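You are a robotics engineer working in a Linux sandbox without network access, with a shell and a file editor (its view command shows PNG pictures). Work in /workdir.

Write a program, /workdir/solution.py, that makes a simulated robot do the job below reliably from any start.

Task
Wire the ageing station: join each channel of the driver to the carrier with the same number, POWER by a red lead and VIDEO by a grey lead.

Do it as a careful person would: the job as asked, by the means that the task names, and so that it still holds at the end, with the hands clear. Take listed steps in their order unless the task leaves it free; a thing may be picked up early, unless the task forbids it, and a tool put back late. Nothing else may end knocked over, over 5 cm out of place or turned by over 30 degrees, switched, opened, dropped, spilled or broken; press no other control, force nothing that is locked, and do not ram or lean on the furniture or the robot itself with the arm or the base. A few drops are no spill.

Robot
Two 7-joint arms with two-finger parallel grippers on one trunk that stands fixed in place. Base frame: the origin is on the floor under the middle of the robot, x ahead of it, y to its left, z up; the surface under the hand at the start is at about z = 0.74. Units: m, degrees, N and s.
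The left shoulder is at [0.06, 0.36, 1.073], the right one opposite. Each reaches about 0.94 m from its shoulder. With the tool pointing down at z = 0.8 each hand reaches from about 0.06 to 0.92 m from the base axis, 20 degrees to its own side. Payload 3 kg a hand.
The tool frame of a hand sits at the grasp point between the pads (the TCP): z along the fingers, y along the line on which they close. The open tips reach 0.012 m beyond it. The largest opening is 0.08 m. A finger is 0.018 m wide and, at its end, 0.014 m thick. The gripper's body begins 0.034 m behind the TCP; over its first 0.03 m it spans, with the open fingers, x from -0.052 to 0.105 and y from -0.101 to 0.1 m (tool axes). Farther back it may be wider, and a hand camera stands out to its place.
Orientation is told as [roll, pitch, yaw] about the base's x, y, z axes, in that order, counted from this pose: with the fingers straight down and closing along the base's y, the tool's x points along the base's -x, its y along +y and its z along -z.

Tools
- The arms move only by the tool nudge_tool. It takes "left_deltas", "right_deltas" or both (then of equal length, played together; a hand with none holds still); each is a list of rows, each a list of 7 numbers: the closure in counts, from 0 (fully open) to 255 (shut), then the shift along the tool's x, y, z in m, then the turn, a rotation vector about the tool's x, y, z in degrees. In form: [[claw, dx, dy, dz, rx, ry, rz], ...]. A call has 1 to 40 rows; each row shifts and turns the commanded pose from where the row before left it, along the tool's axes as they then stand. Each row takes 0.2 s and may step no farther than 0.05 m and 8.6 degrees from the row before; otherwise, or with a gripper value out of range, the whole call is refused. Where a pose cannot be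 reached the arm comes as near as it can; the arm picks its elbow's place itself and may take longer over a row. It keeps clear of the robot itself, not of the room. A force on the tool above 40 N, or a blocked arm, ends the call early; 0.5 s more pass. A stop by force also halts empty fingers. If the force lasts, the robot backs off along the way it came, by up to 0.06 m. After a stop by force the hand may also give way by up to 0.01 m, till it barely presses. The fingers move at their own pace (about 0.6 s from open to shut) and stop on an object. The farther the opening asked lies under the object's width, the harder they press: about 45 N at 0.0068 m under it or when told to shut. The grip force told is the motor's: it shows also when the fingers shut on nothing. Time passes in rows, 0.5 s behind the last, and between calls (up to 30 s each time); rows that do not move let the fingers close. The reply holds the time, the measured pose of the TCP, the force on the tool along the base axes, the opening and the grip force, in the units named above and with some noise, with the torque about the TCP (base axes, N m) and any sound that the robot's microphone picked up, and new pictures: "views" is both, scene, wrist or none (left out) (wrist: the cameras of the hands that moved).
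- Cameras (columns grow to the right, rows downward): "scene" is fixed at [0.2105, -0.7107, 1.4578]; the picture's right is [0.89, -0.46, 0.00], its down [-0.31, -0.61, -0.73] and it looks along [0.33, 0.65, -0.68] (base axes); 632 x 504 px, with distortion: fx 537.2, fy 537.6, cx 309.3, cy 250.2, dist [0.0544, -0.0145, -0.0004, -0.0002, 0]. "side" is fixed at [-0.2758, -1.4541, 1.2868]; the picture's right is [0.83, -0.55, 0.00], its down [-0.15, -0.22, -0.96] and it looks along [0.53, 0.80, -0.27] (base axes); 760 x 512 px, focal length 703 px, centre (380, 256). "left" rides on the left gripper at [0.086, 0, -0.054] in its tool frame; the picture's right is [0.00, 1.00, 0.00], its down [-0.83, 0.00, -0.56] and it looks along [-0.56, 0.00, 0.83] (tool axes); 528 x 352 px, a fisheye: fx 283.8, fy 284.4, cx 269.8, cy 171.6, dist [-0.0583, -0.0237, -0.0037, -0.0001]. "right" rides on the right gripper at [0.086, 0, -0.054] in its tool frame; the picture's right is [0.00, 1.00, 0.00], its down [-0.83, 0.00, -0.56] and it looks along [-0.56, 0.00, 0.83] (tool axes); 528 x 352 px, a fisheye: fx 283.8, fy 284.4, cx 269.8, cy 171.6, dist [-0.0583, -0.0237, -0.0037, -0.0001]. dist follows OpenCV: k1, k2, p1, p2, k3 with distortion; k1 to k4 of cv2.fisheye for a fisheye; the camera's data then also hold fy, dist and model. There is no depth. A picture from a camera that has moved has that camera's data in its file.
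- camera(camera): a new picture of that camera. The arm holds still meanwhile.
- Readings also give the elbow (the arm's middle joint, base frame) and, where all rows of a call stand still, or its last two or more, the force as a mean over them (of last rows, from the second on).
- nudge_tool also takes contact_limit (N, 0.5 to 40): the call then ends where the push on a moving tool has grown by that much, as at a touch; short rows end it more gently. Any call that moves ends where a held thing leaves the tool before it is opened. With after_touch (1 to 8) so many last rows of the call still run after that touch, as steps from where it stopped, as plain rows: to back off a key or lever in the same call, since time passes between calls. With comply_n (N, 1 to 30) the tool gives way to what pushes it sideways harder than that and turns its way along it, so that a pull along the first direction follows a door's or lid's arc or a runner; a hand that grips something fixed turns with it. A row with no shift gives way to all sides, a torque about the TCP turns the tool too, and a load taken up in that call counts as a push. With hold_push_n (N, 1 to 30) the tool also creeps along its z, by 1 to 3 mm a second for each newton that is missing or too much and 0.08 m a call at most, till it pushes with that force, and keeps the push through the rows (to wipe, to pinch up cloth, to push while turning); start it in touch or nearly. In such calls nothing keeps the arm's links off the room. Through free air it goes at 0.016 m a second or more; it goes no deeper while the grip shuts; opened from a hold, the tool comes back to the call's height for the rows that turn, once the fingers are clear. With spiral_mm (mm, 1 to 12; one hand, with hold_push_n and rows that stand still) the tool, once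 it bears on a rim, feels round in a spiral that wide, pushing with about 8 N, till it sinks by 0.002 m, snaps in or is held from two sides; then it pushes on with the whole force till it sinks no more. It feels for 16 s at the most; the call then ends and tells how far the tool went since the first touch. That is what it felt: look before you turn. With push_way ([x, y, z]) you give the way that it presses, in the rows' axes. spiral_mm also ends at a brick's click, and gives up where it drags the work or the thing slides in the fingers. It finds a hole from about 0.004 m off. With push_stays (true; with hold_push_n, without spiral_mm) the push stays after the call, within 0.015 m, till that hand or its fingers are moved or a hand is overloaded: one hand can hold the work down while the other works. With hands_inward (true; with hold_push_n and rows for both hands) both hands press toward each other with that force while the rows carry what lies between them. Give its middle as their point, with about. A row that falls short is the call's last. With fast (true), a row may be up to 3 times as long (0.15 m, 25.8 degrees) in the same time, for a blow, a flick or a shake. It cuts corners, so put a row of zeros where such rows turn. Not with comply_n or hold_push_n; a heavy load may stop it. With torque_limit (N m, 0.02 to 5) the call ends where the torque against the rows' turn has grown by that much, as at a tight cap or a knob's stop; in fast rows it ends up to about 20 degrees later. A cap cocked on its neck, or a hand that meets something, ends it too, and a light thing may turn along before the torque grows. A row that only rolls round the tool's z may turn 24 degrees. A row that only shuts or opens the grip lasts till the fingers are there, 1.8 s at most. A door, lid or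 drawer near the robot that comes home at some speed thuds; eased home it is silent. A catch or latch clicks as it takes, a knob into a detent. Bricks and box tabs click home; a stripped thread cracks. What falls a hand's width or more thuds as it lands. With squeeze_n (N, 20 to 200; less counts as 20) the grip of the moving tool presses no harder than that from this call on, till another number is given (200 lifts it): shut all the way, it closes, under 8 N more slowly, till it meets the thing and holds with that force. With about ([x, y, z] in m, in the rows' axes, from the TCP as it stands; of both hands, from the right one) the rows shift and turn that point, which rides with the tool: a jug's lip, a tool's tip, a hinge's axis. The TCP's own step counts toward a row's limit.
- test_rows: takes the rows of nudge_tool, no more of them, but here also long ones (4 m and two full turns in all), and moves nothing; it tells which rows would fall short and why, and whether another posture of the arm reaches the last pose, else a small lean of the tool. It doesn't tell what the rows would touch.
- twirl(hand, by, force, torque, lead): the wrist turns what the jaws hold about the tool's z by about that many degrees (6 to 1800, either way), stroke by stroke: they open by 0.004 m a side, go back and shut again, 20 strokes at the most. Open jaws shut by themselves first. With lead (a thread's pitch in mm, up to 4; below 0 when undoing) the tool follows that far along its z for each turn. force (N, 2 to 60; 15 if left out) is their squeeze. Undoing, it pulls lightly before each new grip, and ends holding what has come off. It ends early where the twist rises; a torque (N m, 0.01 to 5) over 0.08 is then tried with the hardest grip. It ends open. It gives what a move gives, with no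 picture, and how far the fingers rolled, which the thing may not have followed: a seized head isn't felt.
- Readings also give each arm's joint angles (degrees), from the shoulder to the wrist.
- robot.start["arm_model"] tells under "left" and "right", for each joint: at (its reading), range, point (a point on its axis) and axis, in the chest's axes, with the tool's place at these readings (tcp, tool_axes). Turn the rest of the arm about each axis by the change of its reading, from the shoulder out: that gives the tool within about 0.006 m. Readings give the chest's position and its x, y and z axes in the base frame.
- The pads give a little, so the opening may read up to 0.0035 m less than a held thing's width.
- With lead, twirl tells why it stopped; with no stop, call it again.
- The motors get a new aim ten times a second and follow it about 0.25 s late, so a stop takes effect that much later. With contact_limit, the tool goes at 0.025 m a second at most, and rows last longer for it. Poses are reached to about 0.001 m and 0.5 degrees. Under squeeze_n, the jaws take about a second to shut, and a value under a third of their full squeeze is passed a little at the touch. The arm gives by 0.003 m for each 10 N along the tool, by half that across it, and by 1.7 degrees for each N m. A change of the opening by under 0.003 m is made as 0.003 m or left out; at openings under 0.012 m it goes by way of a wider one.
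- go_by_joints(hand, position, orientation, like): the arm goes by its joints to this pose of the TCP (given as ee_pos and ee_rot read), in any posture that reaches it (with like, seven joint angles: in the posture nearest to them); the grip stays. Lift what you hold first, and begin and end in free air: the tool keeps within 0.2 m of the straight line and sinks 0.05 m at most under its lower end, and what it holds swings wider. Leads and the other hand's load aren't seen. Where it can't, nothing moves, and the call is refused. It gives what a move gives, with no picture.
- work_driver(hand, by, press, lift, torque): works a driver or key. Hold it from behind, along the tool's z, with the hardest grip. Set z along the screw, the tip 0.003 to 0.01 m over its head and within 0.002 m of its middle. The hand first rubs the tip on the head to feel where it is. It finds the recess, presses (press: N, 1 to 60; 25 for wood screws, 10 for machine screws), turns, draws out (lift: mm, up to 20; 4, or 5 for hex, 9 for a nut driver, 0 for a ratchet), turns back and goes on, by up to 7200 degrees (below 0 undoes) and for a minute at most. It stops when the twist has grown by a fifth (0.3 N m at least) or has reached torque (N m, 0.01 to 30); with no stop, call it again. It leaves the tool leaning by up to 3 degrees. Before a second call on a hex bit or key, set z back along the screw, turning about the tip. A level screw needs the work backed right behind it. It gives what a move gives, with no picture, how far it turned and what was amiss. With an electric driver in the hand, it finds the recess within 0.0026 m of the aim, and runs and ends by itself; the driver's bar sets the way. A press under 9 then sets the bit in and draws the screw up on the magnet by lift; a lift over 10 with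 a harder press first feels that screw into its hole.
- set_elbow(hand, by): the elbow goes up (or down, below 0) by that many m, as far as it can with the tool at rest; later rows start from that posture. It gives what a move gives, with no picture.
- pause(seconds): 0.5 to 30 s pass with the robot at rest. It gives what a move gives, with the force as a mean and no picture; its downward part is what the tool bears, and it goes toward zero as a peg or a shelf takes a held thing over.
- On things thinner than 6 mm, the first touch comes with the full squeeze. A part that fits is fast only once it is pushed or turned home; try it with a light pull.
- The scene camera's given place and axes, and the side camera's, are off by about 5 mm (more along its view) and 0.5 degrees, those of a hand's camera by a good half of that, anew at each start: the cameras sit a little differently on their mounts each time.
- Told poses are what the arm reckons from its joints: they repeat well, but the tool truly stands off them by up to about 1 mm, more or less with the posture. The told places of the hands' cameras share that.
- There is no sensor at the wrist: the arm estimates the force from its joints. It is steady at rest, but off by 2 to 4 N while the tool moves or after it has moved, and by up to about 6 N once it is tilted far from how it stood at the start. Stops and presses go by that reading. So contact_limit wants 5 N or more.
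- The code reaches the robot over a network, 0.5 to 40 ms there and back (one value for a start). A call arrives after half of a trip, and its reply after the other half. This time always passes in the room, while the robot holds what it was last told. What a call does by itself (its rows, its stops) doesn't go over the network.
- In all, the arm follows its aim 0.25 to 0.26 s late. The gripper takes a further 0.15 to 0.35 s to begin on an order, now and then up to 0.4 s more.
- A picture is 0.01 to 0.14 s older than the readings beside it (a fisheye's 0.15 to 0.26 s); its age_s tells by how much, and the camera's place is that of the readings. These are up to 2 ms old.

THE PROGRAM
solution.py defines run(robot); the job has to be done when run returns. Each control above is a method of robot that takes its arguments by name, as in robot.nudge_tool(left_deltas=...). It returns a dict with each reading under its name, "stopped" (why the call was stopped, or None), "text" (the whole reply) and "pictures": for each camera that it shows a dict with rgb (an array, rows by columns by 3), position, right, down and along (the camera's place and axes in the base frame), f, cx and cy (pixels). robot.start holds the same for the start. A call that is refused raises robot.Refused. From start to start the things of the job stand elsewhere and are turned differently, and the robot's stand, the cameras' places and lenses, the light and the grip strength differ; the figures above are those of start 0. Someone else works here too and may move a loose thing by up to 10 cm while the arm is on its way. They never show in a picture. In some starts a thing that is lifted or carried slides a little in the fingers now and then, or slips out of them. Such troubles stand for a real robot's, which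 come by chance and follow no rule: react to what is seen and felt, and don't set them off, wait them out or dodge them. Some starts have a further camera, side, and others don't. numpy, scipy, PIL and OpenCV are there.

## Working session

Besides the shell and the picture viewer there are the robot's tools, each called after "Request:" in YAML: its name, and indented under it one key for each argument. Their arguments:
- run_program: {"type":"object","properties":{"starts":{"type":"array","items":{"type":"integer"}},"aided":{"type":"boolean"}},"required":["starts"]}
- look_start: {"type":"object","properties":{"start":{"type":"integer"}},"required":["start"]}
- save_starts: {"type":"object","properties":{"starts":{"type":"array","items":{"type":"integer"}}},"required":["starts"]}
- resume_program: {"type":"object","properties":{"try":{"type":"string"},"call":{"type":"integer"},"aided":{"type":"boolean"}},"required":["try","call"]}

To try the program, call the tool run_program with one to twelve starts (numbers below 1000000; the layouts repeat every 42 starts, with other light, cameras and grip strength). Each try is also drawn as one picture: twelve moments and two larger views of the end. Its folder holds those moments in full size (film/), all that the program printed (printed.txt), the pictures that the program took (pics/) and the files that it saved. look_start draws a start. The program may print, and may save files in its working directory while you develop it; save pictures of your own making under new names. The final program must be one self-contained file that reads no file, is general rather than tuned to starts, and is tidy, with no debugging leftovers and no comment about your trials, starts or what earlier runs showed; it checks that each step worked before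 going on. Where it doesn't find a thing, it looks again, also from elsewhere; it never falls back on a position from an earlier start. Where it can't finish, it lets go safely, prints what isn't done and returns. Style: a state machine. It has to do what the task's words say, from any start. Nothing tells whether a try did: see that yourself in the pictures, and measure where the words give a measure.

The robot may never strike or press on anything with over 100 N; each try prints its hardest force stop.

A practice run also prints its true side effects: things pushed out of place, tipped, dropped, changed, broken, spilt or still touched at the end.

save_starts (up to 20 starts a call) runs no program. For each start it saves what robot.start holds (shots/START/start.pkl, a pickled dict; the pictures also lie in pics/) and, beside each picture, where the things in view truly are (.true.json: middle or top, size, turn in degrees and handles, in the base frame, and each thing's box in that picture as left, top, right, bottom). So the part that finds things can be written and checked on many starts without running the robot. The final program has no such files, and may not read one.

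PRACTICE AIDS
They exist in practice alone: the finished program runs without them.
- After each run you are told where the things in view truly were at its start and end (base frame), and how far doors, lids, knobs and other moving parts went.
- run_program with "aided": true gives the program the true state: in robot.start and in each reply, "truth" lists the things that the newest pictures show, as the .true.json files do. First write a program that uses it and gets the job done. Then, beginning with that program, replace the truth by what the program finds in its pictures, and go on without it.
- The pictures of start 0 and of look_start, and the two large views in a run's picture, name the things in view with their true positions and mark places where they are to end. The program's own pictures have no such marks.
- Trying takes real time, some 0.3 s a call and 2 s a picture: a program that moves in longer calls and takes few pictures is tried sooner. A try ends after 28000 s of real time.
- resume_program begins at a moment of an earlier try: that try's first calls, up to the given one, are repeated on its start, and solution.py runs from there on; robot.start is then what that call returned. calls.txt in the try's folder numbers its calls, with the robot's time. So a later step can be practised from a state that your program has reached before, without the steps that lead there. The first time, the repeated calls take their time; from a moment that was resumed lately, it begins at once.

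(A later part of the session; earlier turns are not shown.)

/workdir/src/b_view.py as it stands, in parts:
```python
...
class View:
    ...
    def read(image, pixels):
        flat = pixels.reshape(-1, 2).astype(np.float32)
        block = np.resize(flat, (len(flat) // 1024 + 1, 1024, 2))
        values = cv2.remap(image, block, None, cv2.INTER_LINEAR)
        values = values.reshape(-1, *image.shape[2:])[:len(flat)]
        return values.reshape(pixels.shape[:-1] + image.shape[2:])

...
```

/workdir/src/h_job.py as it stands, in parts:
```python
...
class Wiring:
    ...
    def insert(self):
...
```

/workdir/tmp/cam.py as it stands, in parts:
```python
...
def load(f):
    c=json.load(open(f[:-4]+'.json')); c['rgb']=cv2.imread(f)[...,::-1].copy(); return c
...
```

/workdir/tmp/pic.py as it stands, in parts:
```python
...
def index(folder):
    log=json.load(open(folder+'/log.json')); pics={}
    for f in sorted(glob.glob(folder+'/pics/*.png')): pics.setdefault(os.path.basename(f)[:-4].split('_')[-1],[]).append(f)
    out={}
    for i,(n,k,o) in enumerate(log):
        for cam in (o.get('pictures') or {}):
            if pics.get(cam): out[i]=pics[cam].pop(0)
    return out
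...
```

View /workdir/tmp/m.png

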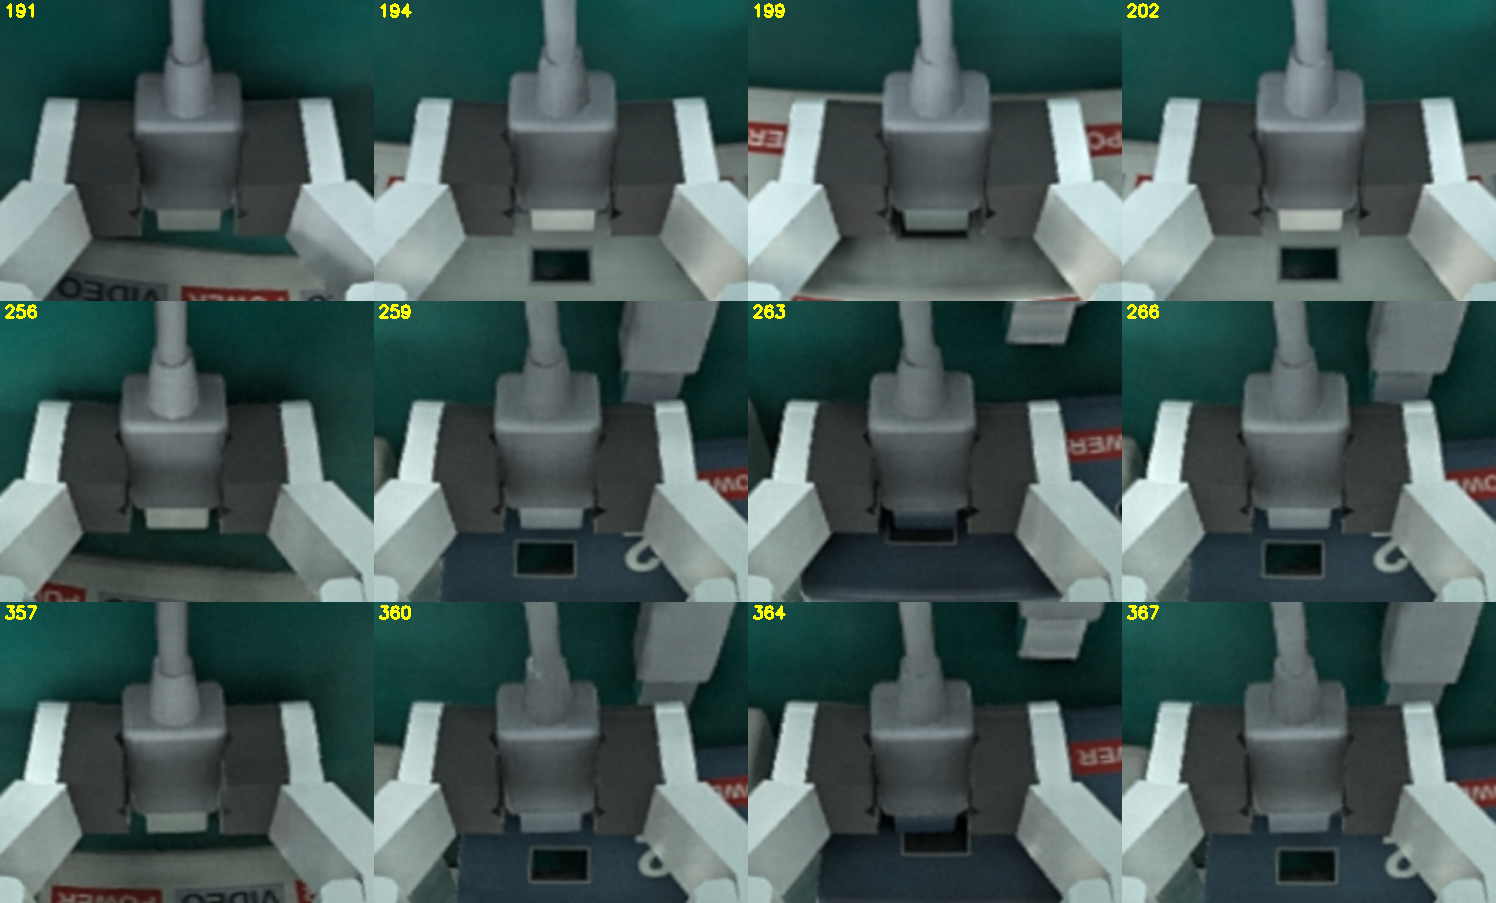

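```bash
cd /workdir; grep -v "survey\|carry\|release" runs/013_start4/notes.txt | sed -n '60,200p' | cut -c1-190 | awk '!/choose/ || (last!=$NF){print} /choose/{last=$NF}'; ls runs/013_start4 runs/013_start4/film
```

```text
403-410 t595 cpu0 pull_free: g(-63,-342,7.2 y-44 p-1 r3 m0.75) grasp (-115.7,-298.4,12.9 y-26.9 p0.0 r0.0) o16 c3.1
411-410 t595 cpu0 choose: right g(-63,-343,7.2 y-44 p-1 r0 m0.73) -> D4g
420-422 t610 cpu1 approach: g(-64,-336,7.6 y-17 p0 r-6 m0.73) grasp (-70.0,-335.2,14.0 y-9.1 p0.0 r0.0) o29 c3.9
423-428 t616 cpu0 pick: w15.2 held (7.5,0.0,-7.7 y0.0 p0.1 r0.0)
     STOP 442 stopped in row 1 (right hand): the force on the tool passed its limit at 41 N (the readings are from after the stop); the commanded pose is now the measured one
     STOP 443 stopped in row 8 (right hand): the force on the tool passed its limit at 46 N (the readings are from after the stop); the commanded pose is now the measured one
432-443 t642 cpu0 insert: F 2 8 8 9 14 20 18 24 27 33 6 6 depth -2.1 dev [0. 0.]
     STOP 446 stopped in row 6 (right hand): the force on the tool passed its limit at 45 N (the readings are from after the stop); the commanded pose is now the measured one
447-446 t648 cpu0 choose: right g(-85,24,7.5 y-5 p-1 r2 m0.72) -> D2g
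456-458 t663 cpu1 approach: g(-86,24,7.0 y-6 p-1 r-5 m0.82) grasp (-88.1,24.4,14.0 y-6.4 p0.0 r0.0) o26 c0.0
459-464 t670 cpu0 pick: w15.0 held (2.7,0.0,-6.7 y0.0 p0.0 r0.0)
468-476 t684 cpu0 insert: F 1 7 11 8 13 17 22 27 21 depth -1.5 dev [-0.1  0. ]
480-480 t692 cpu0 choose: left g(-81,69,7.5 y-6 p-1 r-2 m0.77) -> C2g
490-492 t709 cpu1 approach: g(-80,69,8.2 y0 p-1 r-7 m0.80) grasp (-83.0,66.9,15.5 y-0.7 p0.0 r0.0) o26 c0.6
493-498 t716 cpu0 pick: w15.0 held (2.9,0.0,-7.9 y0.0 p-1.9 r0.0)
502-508 t732 cpu0 insert: F 1 17 -1 depth -35.5 dev [-1.  -0.3]
509-511 t741 cpu0 put_down: 
521-523 t756 cpu1 approach: g(-80,58,7.9 y0 p-2 r-7 m0.79) grasp (-82.1,58.9,14.0 y8.5 p0.0 r0.0) o29 c0.5
524-529 t764 cpu0 pick: w15.2 held (2.5,0.0,-8.7 y0.0 p-0.0 r0.0)
533-539 t780 cpu0 insert: F 1 3 6 10 13 13 12 depth -3.3 dev [-0.7  0.8]
543-543 t788 cpu0 choose: right r(-84,104,7.1 y-1 p-1 r0 m0.76) -> D2r
553-555 t803 cpu1 approach: r(-84,105,6.4 y-2 p-1 r-4 m0.80) grasp (-86.4,105.3,14.0 y-2.2 p0.0 r0.0) o22 c0.0
556-561 t810 cpu0 pick: w11.0 held (2.9,0.0,-6.6 y0.0 p0.0 r0.0)
565-571 t826 cpu0 insert: F 0 13 -2 depth -36.2 dev [-0.3 -2.9]
572-575 t833 cpu0 put_down: 
585-587 t847 cpu1 approach: r(-74,107,6.9 y22 p-1 r-5 m0.81) grasp (-76.0,106.3,14.0 y22.1 p0.0 r0.0) o22 c0.0
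588-593 t854 cpu0 pick: w11.0 held (1.8,0.0,-8.5 y0.0 p-0.1 r0.0)
597-601 t866 cpu0 insert: F 0 6 9 10 9 depth -2.6 dev [-0.1  0.2]
605-605 t874 cpu0 choose: left r(-80,149,6.5 y30 p-1 r-1 m0.67) -> C2r
615-617 t890 cpu1 approach: r(-80,149,6.8 y28 p-3 r-7 m0.75) grasp (-83.6,150.8,14.0 y28.9 p0.0 r0.0) o22 c14.6
618-625 t904 cpu0 pull_free: r(-80,149,6.8 y28 p-3 r-7 m0.75) grasp (-106.9,137.4,15.2 y48.9 p0.0 r0.0) o23 c16.2
635-637 t921 cpu4 approach: r(-73,126,6.4 y23 p-1 r-3 m0.83) grasp (-72.7,125.7,15.4 y23.9 p0.0 r-6.0) o22 c10.8
638-643 t930 cpu0 pick: w11.0 held (-0.2,0.0,-9.8 y0.0 p-0.0 r0.0)
647-655 t948 cpu0 insert: F -0 9 12 16 0 depth -34.5 dev [0.3 0.1]
     STOP 656 stopped in row 4 (left hand): the force on the tool changed by as much as was asked; the commanded pose now lies on the row's line, as far along as the tool got
656-658 t953 cpu0 put_down: 
668-670 t968 cpu3 approach: r(-40,179,8.4 y23 p-1 r-5 m0.80) grasp (-47.9,173.8,15.7 y7.4 p0.0 r0.0) o28 c29.8
     STOP 676 stopped in row 6 (left hand): the force on the tool changed by as much as was asked; the commanded pose now lies on the row's line, as far along as the tool got
671-678 t982 cpu0 pull_free: r(-40,179,8.4 y23 p-1 r-5 m0.80) grasp (-152.8,117.6,13.1 y29.4 p0.0 r0.0) o16 c15.8
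688-690 t997 cpu2 approach: r(-38,176,7.4 y28 p-3 r-2 m0.80) grasp (-42.9,171.6,14.0 y12.1 p0.0 r0.0) o28 c8.7
691-696 t1003 cpu0 pick: w11.0 held (5.9,0.0,-7.3 y0.0 p-0.0 r0.0)
     STOP 697 stopped in row 3 (left hand): the force on the tool changed by as much as was asked; the commanded pose now lies on the row's line, as far along as the tool got
     STOP 698 stopped in row 3 (left hand): the force on the tool changed by as much as was asked; the commanded pose now lies on the row's line, as far along as the tool got
698-700 t1009 cpu0 put_down: 
     STOP 701 stopped in row 5 (left hand): the force on the tool passed its limit at 61 N (the readings are from after the stop); the commanded pose is now the measured one
     STOP 704 stopped in row 3 (left hand): the force on the tool passed its limit at 52 N (the readings are from after the stop); the commanded pose is now the measured one
     STOP 707 stopped in row 4 (left hand): the force on the tool passed its limit at 48 N (the readings are from after the stop); the commanded pose is now the measured one
710-713 t1027 cpu4 approach: r(-41,180,8.8 y-150 p-18 r4 m0.62) no grasp
714-713 t1027 cpu0 pull_free: r(-41,180,8.8 y-150 p-18 r4 m0.62) no grasp
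723-725 t1045 cpu4 approach: r(-43,179,7.5 y31 p-2 r-2 m0.79) grasp (-49.0,174.5,13.9 y5.7 p-7.0 r0.0) o32 c16.2
726-731 t1053 cpu0 pick: w11.0 held (5.0,0.0,-7.9 y0.0 p6.9 r0.0)
     STOP 732 stopped in row 4 (left hand): the force on the tool changed by as much as was asked; the commanded pose now lies on the row's line, as far along as the tool got
     STOP 733 stopped in row 2 (left hand): the force on the tool changed by as much as was asked; the commanded pose now lies on the row's line, as far along as the tool got
733-735 t1060 cpu0 put_down: 
     STOP 736 stopped in row 6 (left hand): the force on the tool passed its limit at 51 N (the readings are from after the stop); the commanded pose is now the measured one
     STOP 739 stopped in row 3 (left hand): the force on the tool passed its limit at 45 N (the readings are from after the stop); the commanded pose is now the measured one
     STOP 742 stopped in row 4 (left hand): the force on the tool passed its limit at 50 N (the readings are from after the stop); the commanded pose is now the measured one
745-747 t1077 cpu3 approach: r(-33,168,6.2 y33 p16 r-13 m0.47) grasp (-43.3,166.9,16.1 y17.8 p-14.0 r-3.0) o28 c17.4
748-753 t1086 cpu0 pick: w11.0 held (5.1,0.0,-13.3 y0.0 p30.1 r0.0)
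     STOP 754 stopped in row 4 (left hand): the force on the tool changed by as much as was asked; the commanded pose now lies on the row's line, as far along as the tool got
     STOP 755 stopped in row 3 (left hand): the force on the tool changed by as much as was asked; the commanded pose now lies on the row's line, as far along as the tool got
755-757 t1092 cpu0 put_down: 
768-770 t1107 cpu2 approach: r(-44,169,8.8 y25 p-1 r-17 m0.82) grasp (-44.0,168.5,17.5 y33.5 p0.0 r-6.0) o25 c24.4
771-778 t1122 cpu0 pull_free: r(-44,169,8.8 y25 p-1 r-17 m0.82) grasp (-96.6,142.3,17.2 y31.5 p0.0 r-4.0) o16 c3.8
     STOP 779 stopped in row 4 (left hand): the force on the tool passed its limit at 47 N (the readings are from after the stop); the commanded pose is now the measured one
     STOP 782 stopped in row 3 (left hand): the force on the tool passed its limit at 54 N (the readings are from after the stop); the commanded pose is now the measured one
     STOP 785 stopped in row 5 (left hand): the force on the tool passed its limit at 47 N (the readings are from after the stop); the commanded pose is now the measured one
788-791 t1138 cpu3 approach: r(-55,196,-5.0 y43 p-8 r-4 m0.69) no grasp
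     STOP 797 stopped in row 10 (left hand): the force on the tool changed by as much as was asked; the commanded pose now lies on the row's line, as far along as the tool got
792-799 t1153 cpu0 pull_free: r(-55,196,-5.0 y43 p-8 r-4 m0.69) grasp (-115.2,148.1,19.2 y46.4 p0.0 r0.0) o16 c3.8
809-811 t1169 cpu4 approach: r(-63,191,7.9 y38 p-2 r-10 m0.77) grasp (-66.4,191.5,18.1 y38.9 p-0.0 r-9.0) o17 c15.2
812-817 t1179 cpu0 pick: w11.3 held (2.9,0.0,-9.3 y0.0 p-2.7 r0.0)
821-827 t1193 cpu0 insert: F -1 17 -1 depth -36.7 dev [-0.3 -1.8]
     STOP 828 stopped in row 6 (left hand): the force on the tool changed by as much as was asked; the commanded pose now lies on the row's line, as far along as the tool got
828-830 t1199 cpu0 put_down: 
831-831 t1204 cpu0 finish: 
runs/013_start4:
calls.txt
film
film.png
log.json
notes.txt
pics
printed.txt
solution.py

runs/013_start4/film:
00_0s.png
01_38s.png
02_73s.png
03_130s.png
04_190s.png
05_273s.png
06_431s.png
07_592s.png
08_778s.png
09_909s.png
10_1062s.png
11_1204s.png
```

View /workdir/runs/013_start4/film.png

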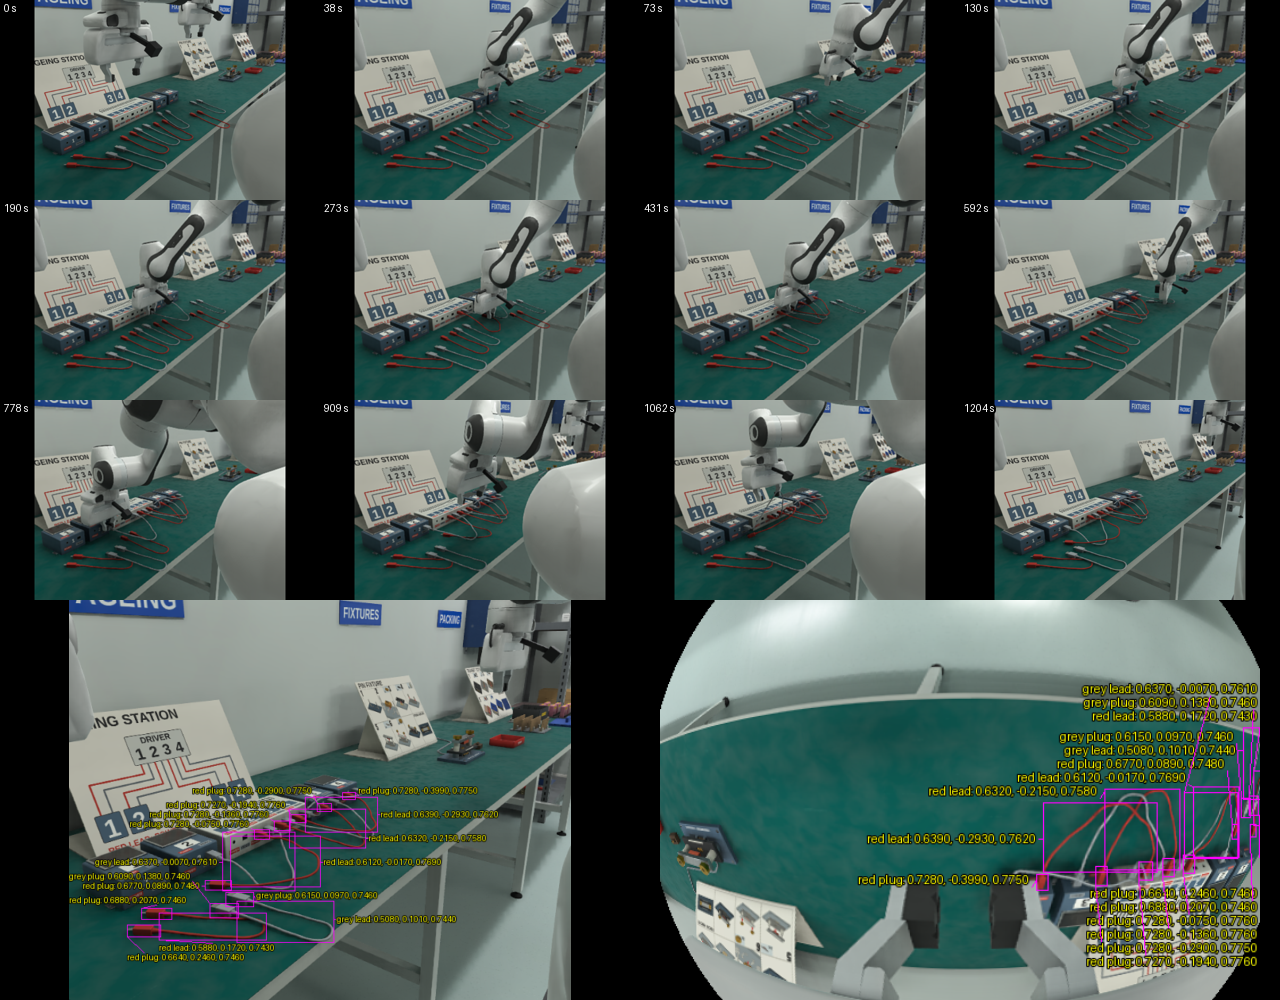

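```bash
cd /workdir; python3 tmp/pic.py runs/013_start4 606 609 612 615 626 635 659 668 679 c=3 s=1
```

```text
(no output)
```

View /workdir/tmp/m.png

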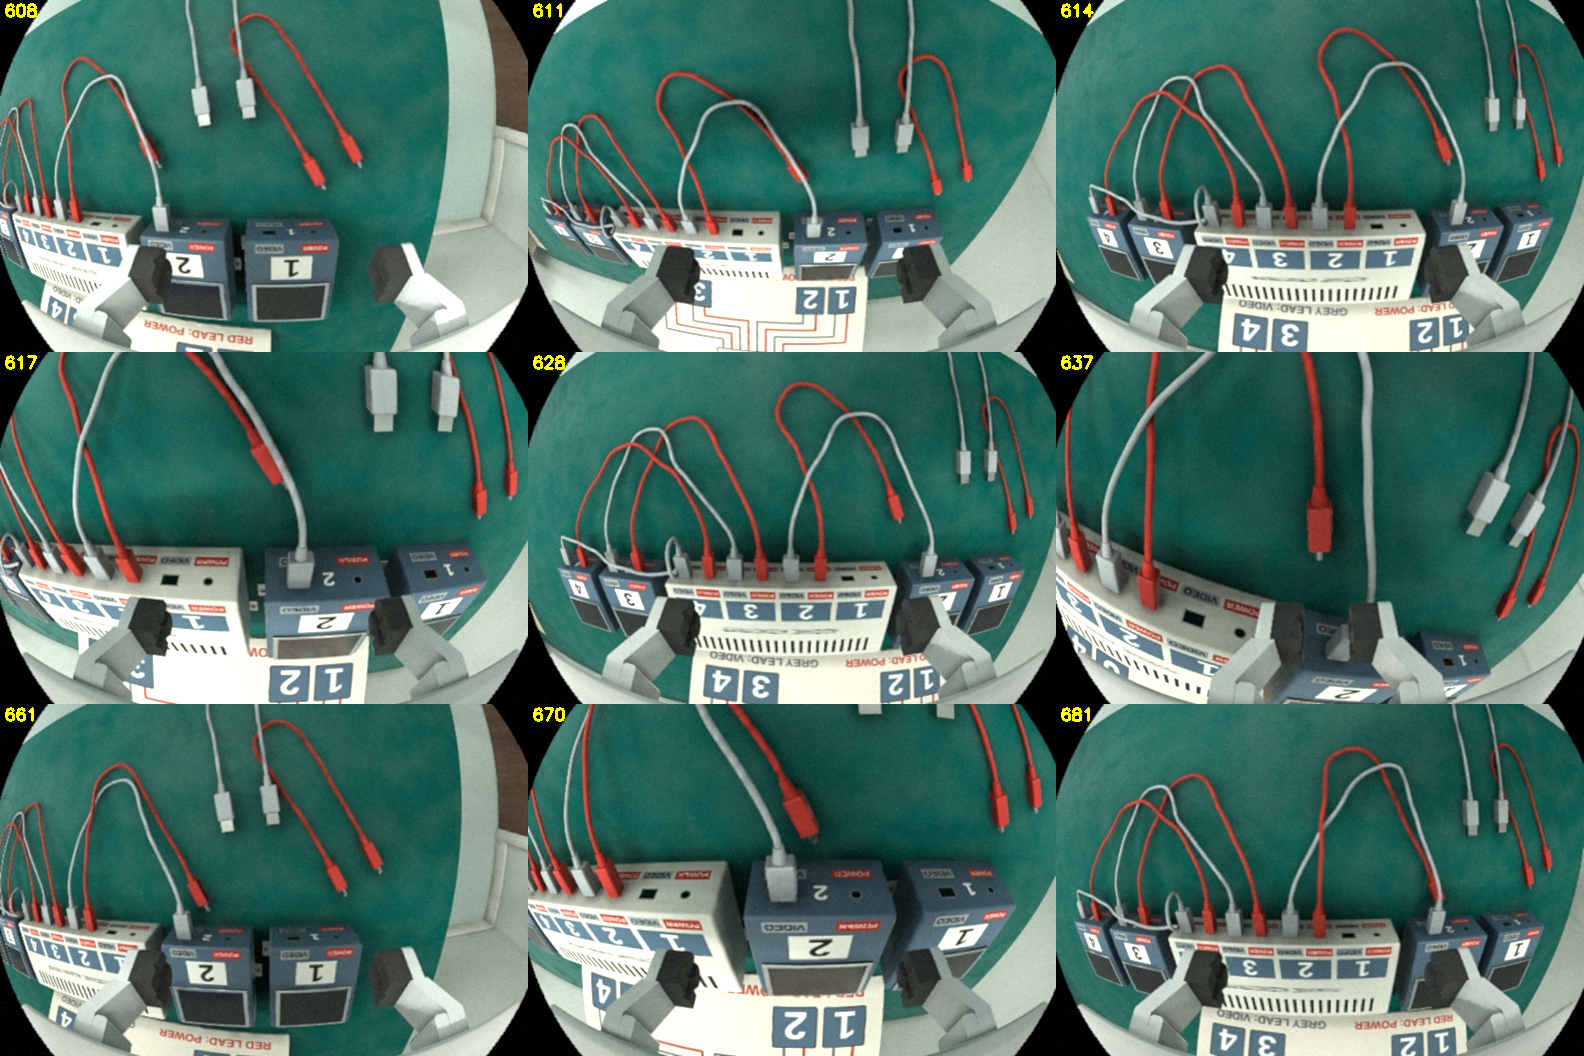

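```bash
cd /workdir; sed -n '/^336-/,/^447-/p' runs/013_start4/notes.txt | grep -v survey | cut -c1-170;  python3 tmp/pic.py runs/013_start4 345 356 359 374 402 413 422 428 431 450 453 455 c=3 s=1
```

```text
336-338 t490 cpu0 release: 
339-338 t490 cpu0 choose: right g(-108,-387,8.1 y-14 p0 r4 m0.68) -> C4g
348-347 t500 cpu0 choose: right g(-108,-387,7.1 y-13 p-2 r-5 m0.75) -> C4g
348-350 t505 cpu1 approach: g(-108,-387,6.8 y-13 p-2 r-7 m0.78) grasp (-110.5,-386.9,14.0 y-13.6 p0.0 r0.0) o26 c0.0
351-356 t512 cpu0 pick: w15.0 held (3.1,0.0,-8.5 y0.0 p-0.1 r0.0)
357-359 t520 cpu0 carry: 
360-367 t528 cpu0 insert: F 2 6 10 6 11 16 18 13 depth -2.7 dev [-0.3  0. ]
368-370 t532 cpu0 release: 
371-370 t532 cpu0 choose: right g(-95,-342,6.8 y-17 p-2 r-2 m0.79) -> D4g
380-379 t541 cpu0 choose: right g(-64,-342,6.4 y-59 p0 r4 m0.72) -> D4g
380-382 t547 cpu3 approach: g(-64,-342,6.3 y-59 p0 r5 m0.76) grasp (-67.1,-342.5,18.2 y-85.1 p8.0 r9.0) o32 c11.6
383-390 t563 cpu0 pull_free: g(-64,-342,6.3 y-59 p0 r5 m0.76) grasp (-89.5,-300.3,15.5 y-53.1 p0.0 r0.0) o16 c7.2
391-390 t563 cpu0 choose: right g(-64,-342,6.4 y-59 p0 r4 m0.72) -> D4g
400-399 t572 cpu0 choose: right g(-63,-343,7.2 y-44 p-1 r0 m0.73) -> D4g
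400-402 t579 cpu4 approach: g(-63,-342,7.2 y-44 p-1 r3 m0.75) grasp (-68.4,-334.7,14.0 y-18.9 p0.0 r0.0) o37 c13.2
403-410 t595 cpu0 pull_free: g(-63,-342,7.2 y-44 p-1 r3 m0.75) grasp (-115.7,-298.4,12.9 y-26.9 p0.0 r0.0) o16 c3.1
411-410 t595 cpu0 choose: right g(-63,-343,7.2 y-44 p-1 r0 m0.73) -> D4g
420-419 t604 cpu0 choose: right g(-64,-337,7.7 y-17 p-1 r-6 m0.69) -> D4g
420-422 t610 cpu1 approach: g(-64,-336,7.6 y-17 p0 r-6 m0.73) grasp (-70.0,-335.2,14.0 y-9.1 p0.0 r0.0) o29 c3.9
423-428 t616 cpu0 pick: w15.2 held (7.5,0.0,-7.7 y0.0 p0.1 r0.0)
429-431 t631 cpu0 carry: 
     STOP 442 stopped in row 1 (right hand): the force on the tool passed its limit at 41 N (the readings are from after the stop); the commanded pose is now the measured
     STOP 443 stopped in row 8 (right hand): the force on the tool passed its limit at 46 N (the readings are from after the stop); the commanded pose is now the measured
432-443 t642 cpu0 insert: F 2 8 8 9 14 20 18 24 27 33 6 6 depth -2.1 dev [0. 0.]
     STOP 446 stopped in row 6 (right hand): the force on the tool passed its limit at 45 N (the readings are from after the stop); the commanded pose is now the measured
444-446 t648 cpu0 release: 
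447-446 t648 cpu0 choose: right g(-85,24,7.5 y-5 p-1 r2 m0.72) -> D2g
```

View /workdir/tmp/m.png

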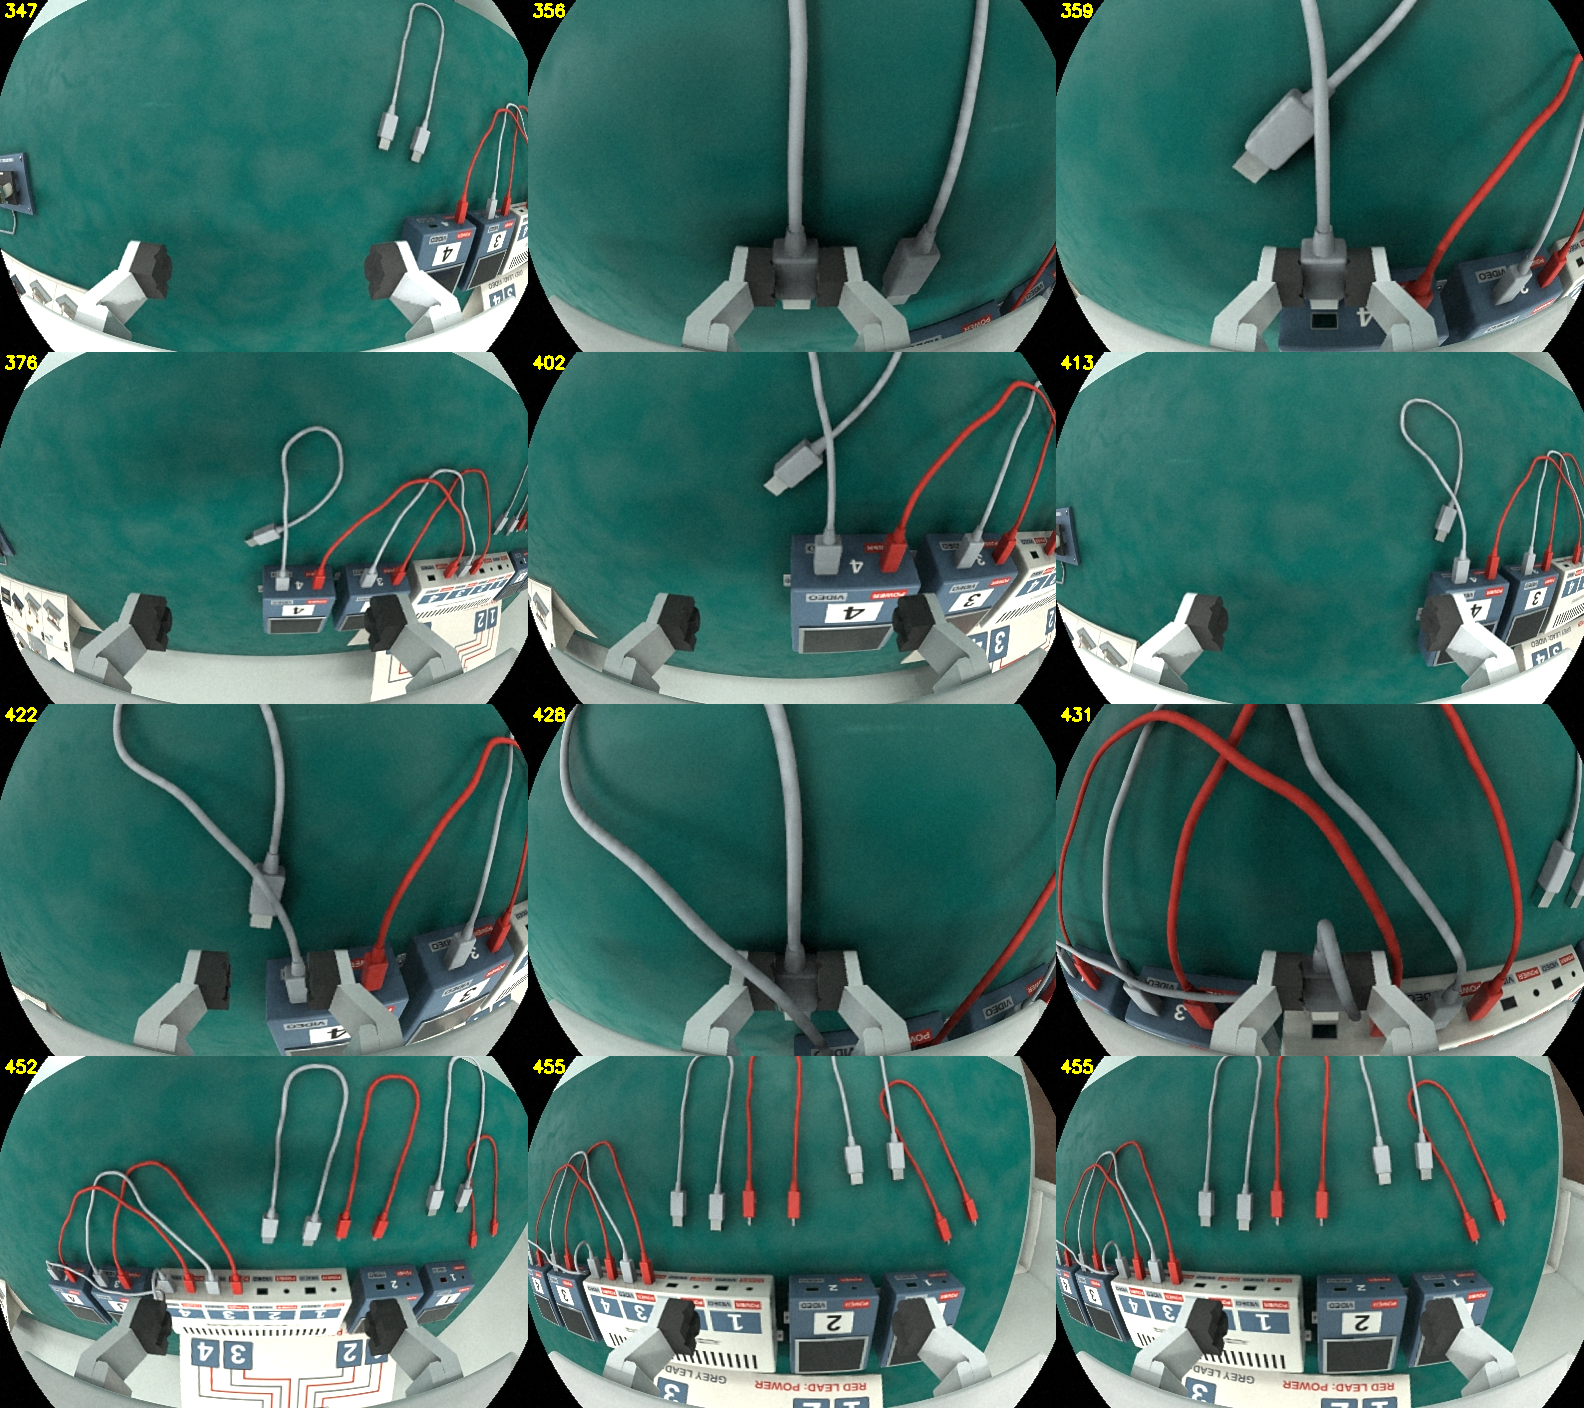

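```bash
cd /workdir; python3 tmp/pic.py runs/013_start4 690 696 703 706 709 713 725 731 738 c=3 s=1
```

```text
(no output)
```

View /workdir/tmp/m.png

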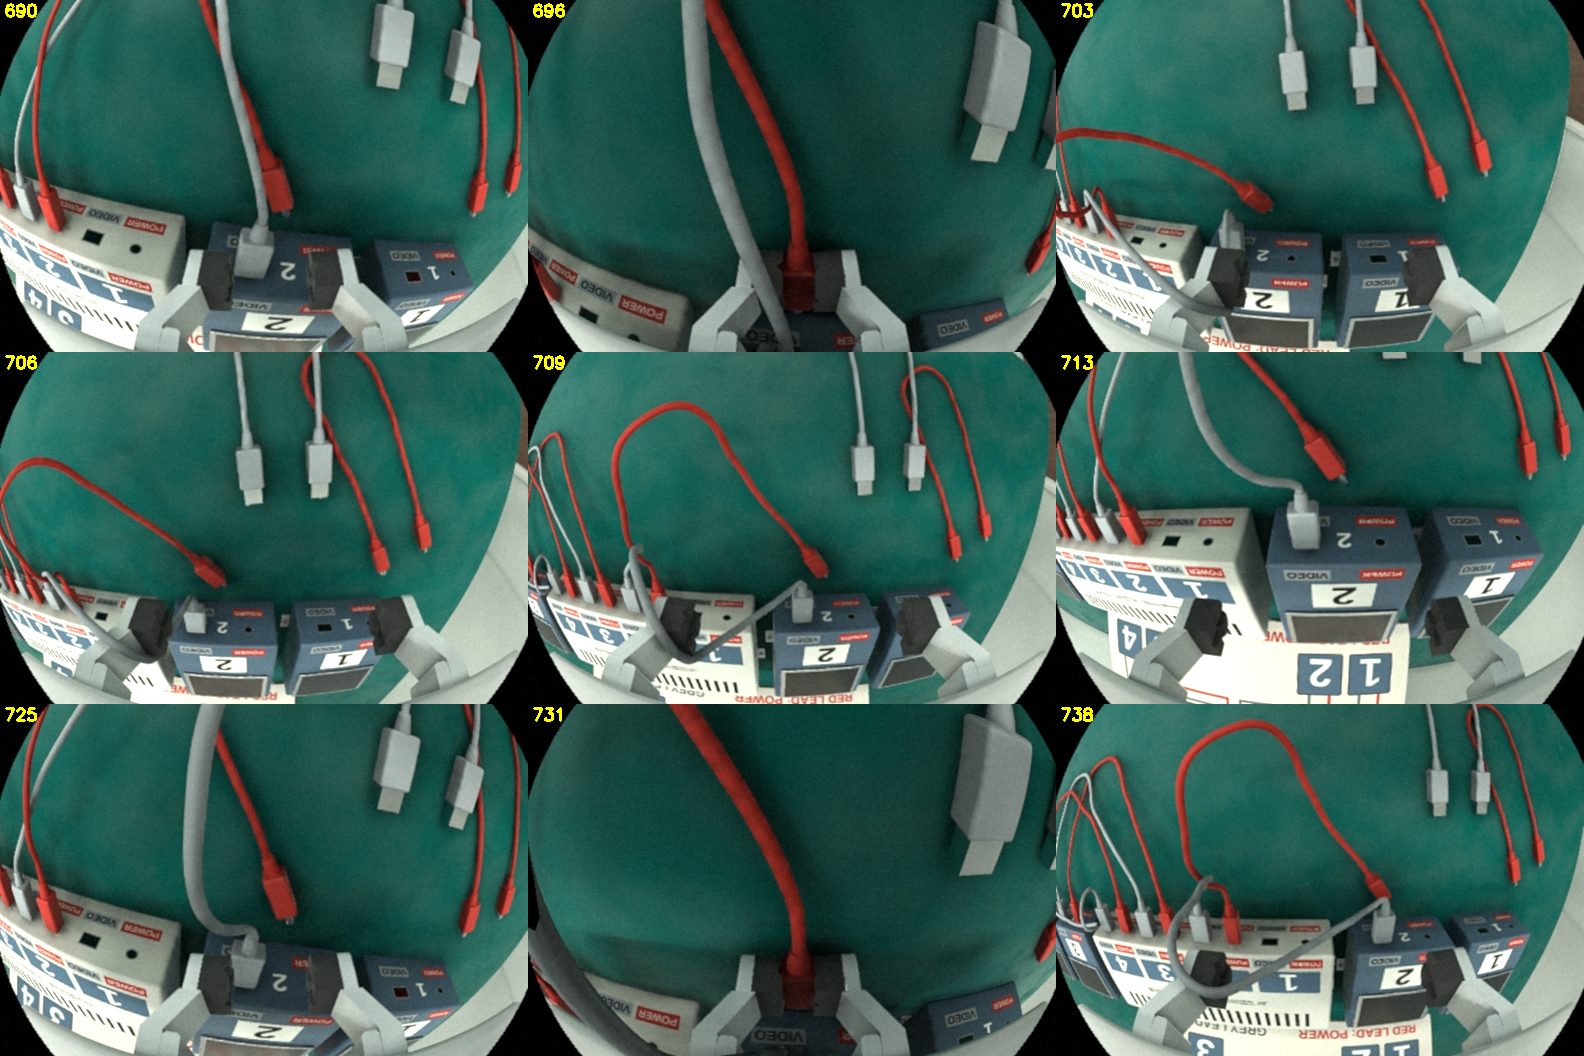

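```bash
cd /workdir; cat > tmp/slide.py <<'EOF'
import sys,json,cv2,numpy as np
sys.path.insert(0,'/workdir/tmp'); from pic import index
out=[]
for f in sys.argv[1:]:
    ix=index(f); L=open(f+'/notes.txt').read().split('\n'); res=[]
    for i,l in enumerate(L):
        if ' pick: ' in l: a=int(l.split()[0].split('-')[1])
        if ' carry: ' in l:
            b=int(l.split()[0].split('-')[1])
            if a in ix and b in ix:
                A,B=[cv2.imread(ix[k]).astype(np.float32).mean(-1) for k in (a,b)]
                g=lambda I:cv2.Sobel(cv2.GaussianBlur(np.log(I+10),(0,0),0.8),-1,0,1)
                T=g(A)[240:300,255:285]; S=g(B)[215:325,252:288]
                r=cv2.matchTemplate(S,T,cv2.TM_CCOEFF_NORMED); y,x=np.unravel_index(r.argmax(),r.shape)
                res.append('%d:%d(%.1f)'%(b,y-25,r.max()))
    print(f,' '.join(res))
EOF
python3 tmp/slide.py runs/013_start*
```

```text
runs/013_start0 102:0(0.6) 135:0(0.8) 164:0(0.7) 194:0(0.9) 226:0(0.9) 259:0(0.9) 299:-6(0.3) 360:-1(0.8) 400:-25(0.4) 431:0(0.4) 464:0(0.9) 493:0(0.7) 526:0(0.6) 559:5(0.4) 590:4(0.5) 631:0(0.5)
runs/013_start1 103:0(0.6) 133:21(0.1) 163:-17(0.3) 195:0(0.9) 418:-16(0.3) 498:24(0.3) 653:-18(0.4) 714:-16(0.4) 745:-18(0.3) 777:24(0.2) 809:25(0.1) 841:25(0.2) 874:13(0.2) 925:0(0.8) 957:20(0.2)
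runs/013_start2 103:0(0.9) 135:0(0.9) 166:0(0.8) 197:1(0.5) 228:1(0.7) 326:0(0.7) 355:0(0.9) 467:0(0.4) 498:5(0.4) 549:0(0.7) 582:3(0.7)
runs/013_start4 103:0(0.5) 135:0(0.8) 166:-8(0.3) 216:0(0.7) 246:0(0.7) 296:0(0.4) 329:0(0.8) 359:0(0.9) 431:0(0.4) 467:-1(0.8) 501:0(0.9) 532:0(0.9) 564:0(0.9) 596:1(0.7) 646:0(0.8) 820:-1(0.6)
runs/013_start5 102:0(0.9) 135:0(0.9) 195:-1(0.7) 227:0(0.9) 257:-1(0.7) 290:0(0.7) 344:0(0.8) 377:0(0.8) 410:0(0.9) 443:0(0.8) 475:0(0.9) 507:0(0.8) 540:0(0.7)
runs/013_start7 103:0(0.8) 135:0(0.8) 165:0(0.7) 197:-2(0.8) 230:0(0.8) 263:0(0.8) 296:0(0.7) 331:0(0.8) 422:0(0.6) 482:0(0.9) 515:0(0.9) 548:0(0.8) 580:0(0.9) 631:0(0.9) 663:0(0.9) 695:0(0.9) 726:0(0.9) 760:0(0.9) 793:0(0.8) 826:0(0.9) 858:0(0.9) 891:0(0.9)
```

```bash
cd /workdir; cat > tmp/pairs.py <<'EOF'
import sys,cv2,numpy as np
sys.path.insert(0,'/workdir/tmp'); from pic import index
rows=[[],[]]
for a in sys.argv[1:]:
    f,c=a.split(':'); ix=index('runs/'+f); ks=sorted(ix); i=ks.index(int(c))
    for r,k in enumerate((ks[i-1],ks[i])):
        im=cv2.imread(ix[k])[205:352,232:312].astype(np.float32); im=255*(im/np.percentile(im,98)).clip(0,1)**0.7
        im=cv2.resize(im.astype(np.uint8),None,fx=2.2,fy=2.2,interpolation=cv2.INTER_CUBIC); cv2.putText(im,f[-1]+':'+str(k),(2,14),0,0.5,(0,255,255),1); rows[r].append(im)
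cv2.imwrite('tmp/m.png',np.vstack([np.hstack(r) for r in rows]))
EOF
python3 tmp/pairs.py 013_start1:133 013_start1:163 013_start1:418 013_start1:777 013_start0:299 013_start0:400 013_start0:559 013_start2:582 013_start4:166
```

```text
(no output)
```

View /workdir/tmp/m.png

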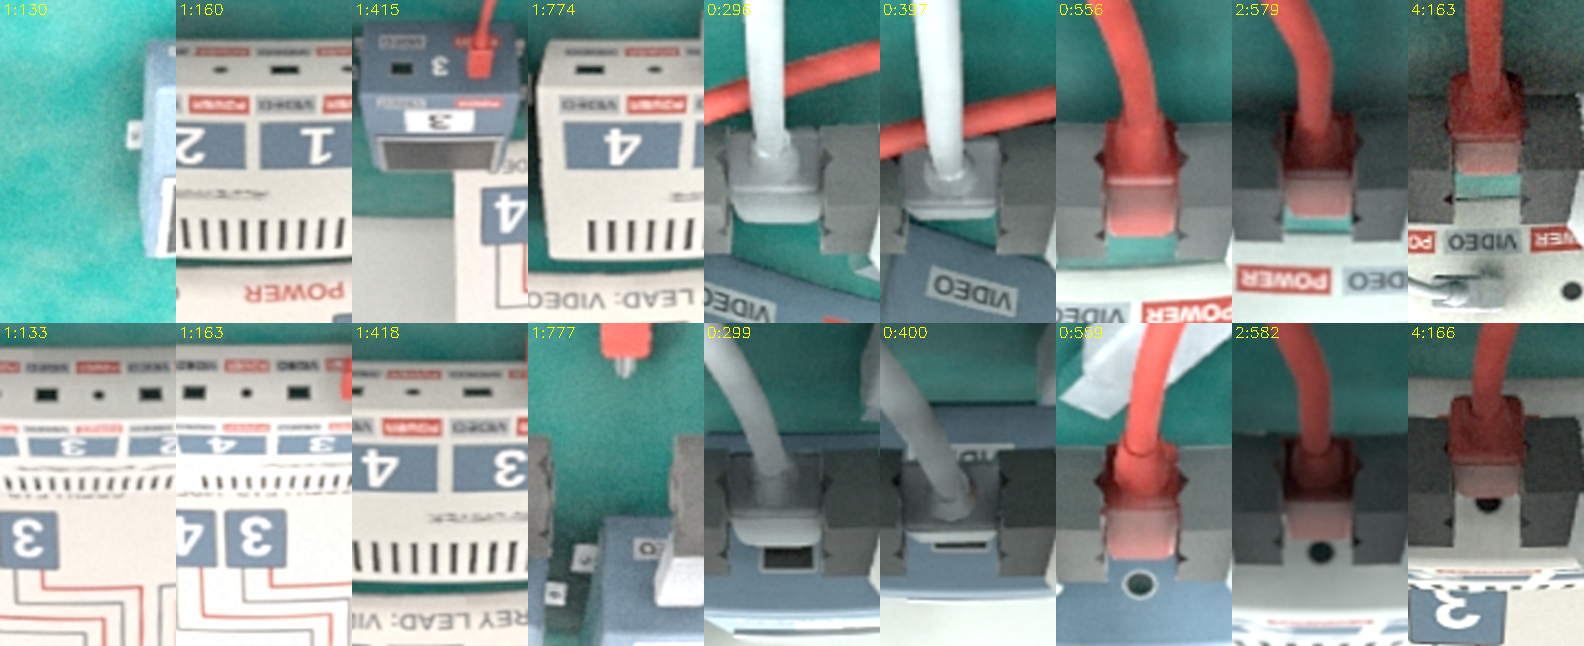

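```bash
cd /workdir; for s in 0 1 2; do ls runs/013_start$s/pics/*.png | wc -l; python3 -c "
import json;l=json.load(open('runs/013_start$s/log.json'));print(sum(len(o.get('pictures') or {}) for n,k,o in l))"; done; ls runs/013_start1/pics | grep png | head -30 | tr '\n' ' '; ls runs/013_start1/pics | grep png | tail -5; ls runs/013_start0/pics | grep png | head -30 | tr '\n' ' '; du -sh runs/013_start*/pics; head -c 600 runs/013_start1/pics/$(ls runs/013_start1/pics | grep json | sed -n 10p); head -5 runs/013_start1/calls.txt; df -h /workdir | tail -1
```

```text
183
183
264
264
147
147
000_left.png 000_right.png 000_scene.png 000_side.png 005_left.png 008_left.png 012_left.png 015_left.png 019_left.png 022_left.png 026_left.png 029_left.png 034_right.png 038_right.png 041_right.png 045_right.png 048_right.png 052_right.png 055_right.png 059_right.png 062_right.png 066_right.png 069_right.png 073_right.png 076_right.png 081_left.png 084_left.png 088_left.png 091_left.png 095_left.png 980_right.png
983_right.png
988_right.png
992_right.png
998_right.png
000_left.png 000_right.png 000_scene.png 000_side.png 005_left.png 008_left.png 012_left.png 015_left.png 019_left.png 022_left.png 026_left.png 029_left.png 034_right.png 038_right.png 041_right.png 045_right.png 048_right.png 052_right.png 055_right.png 059_right.png 062_right.png 066_right.png 069_right.png 073_right.png 076_right.png 081_left.png 085_left.png 088_left.png 092_left.png 095_left.png 44M	runs/013_start0/pics
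71M	runs/013_start1/pics
37M	runs/013_start2/pics
52M	runs/013_start4/pics
33M	runs/013_start5/pics
58M	runs/013_start7/pics
{"position": [0.5835, 0.0453, 0.8659], "right": [0.0995, 0.9519, -0.29], "down": [0.5923, 0.1776, 0.7859], "along": [0.7996, -0.25, -0.5461], "f": 283.8, "cx": 269.8, "cy": 171.6, "fy": 284.4, "dist": [-0.0583, -0.0237, -0.0037, -0.0001], "model": "fisheye", "age_s": 0.166}1 3.7 s nudge_tool
2 5.8 s nudge_tool
3 6.9 s pause
4 6.9 s camera
5 8.4 s nudge_tool
/dev/vda        252G  2.2G   79G   3% /
```

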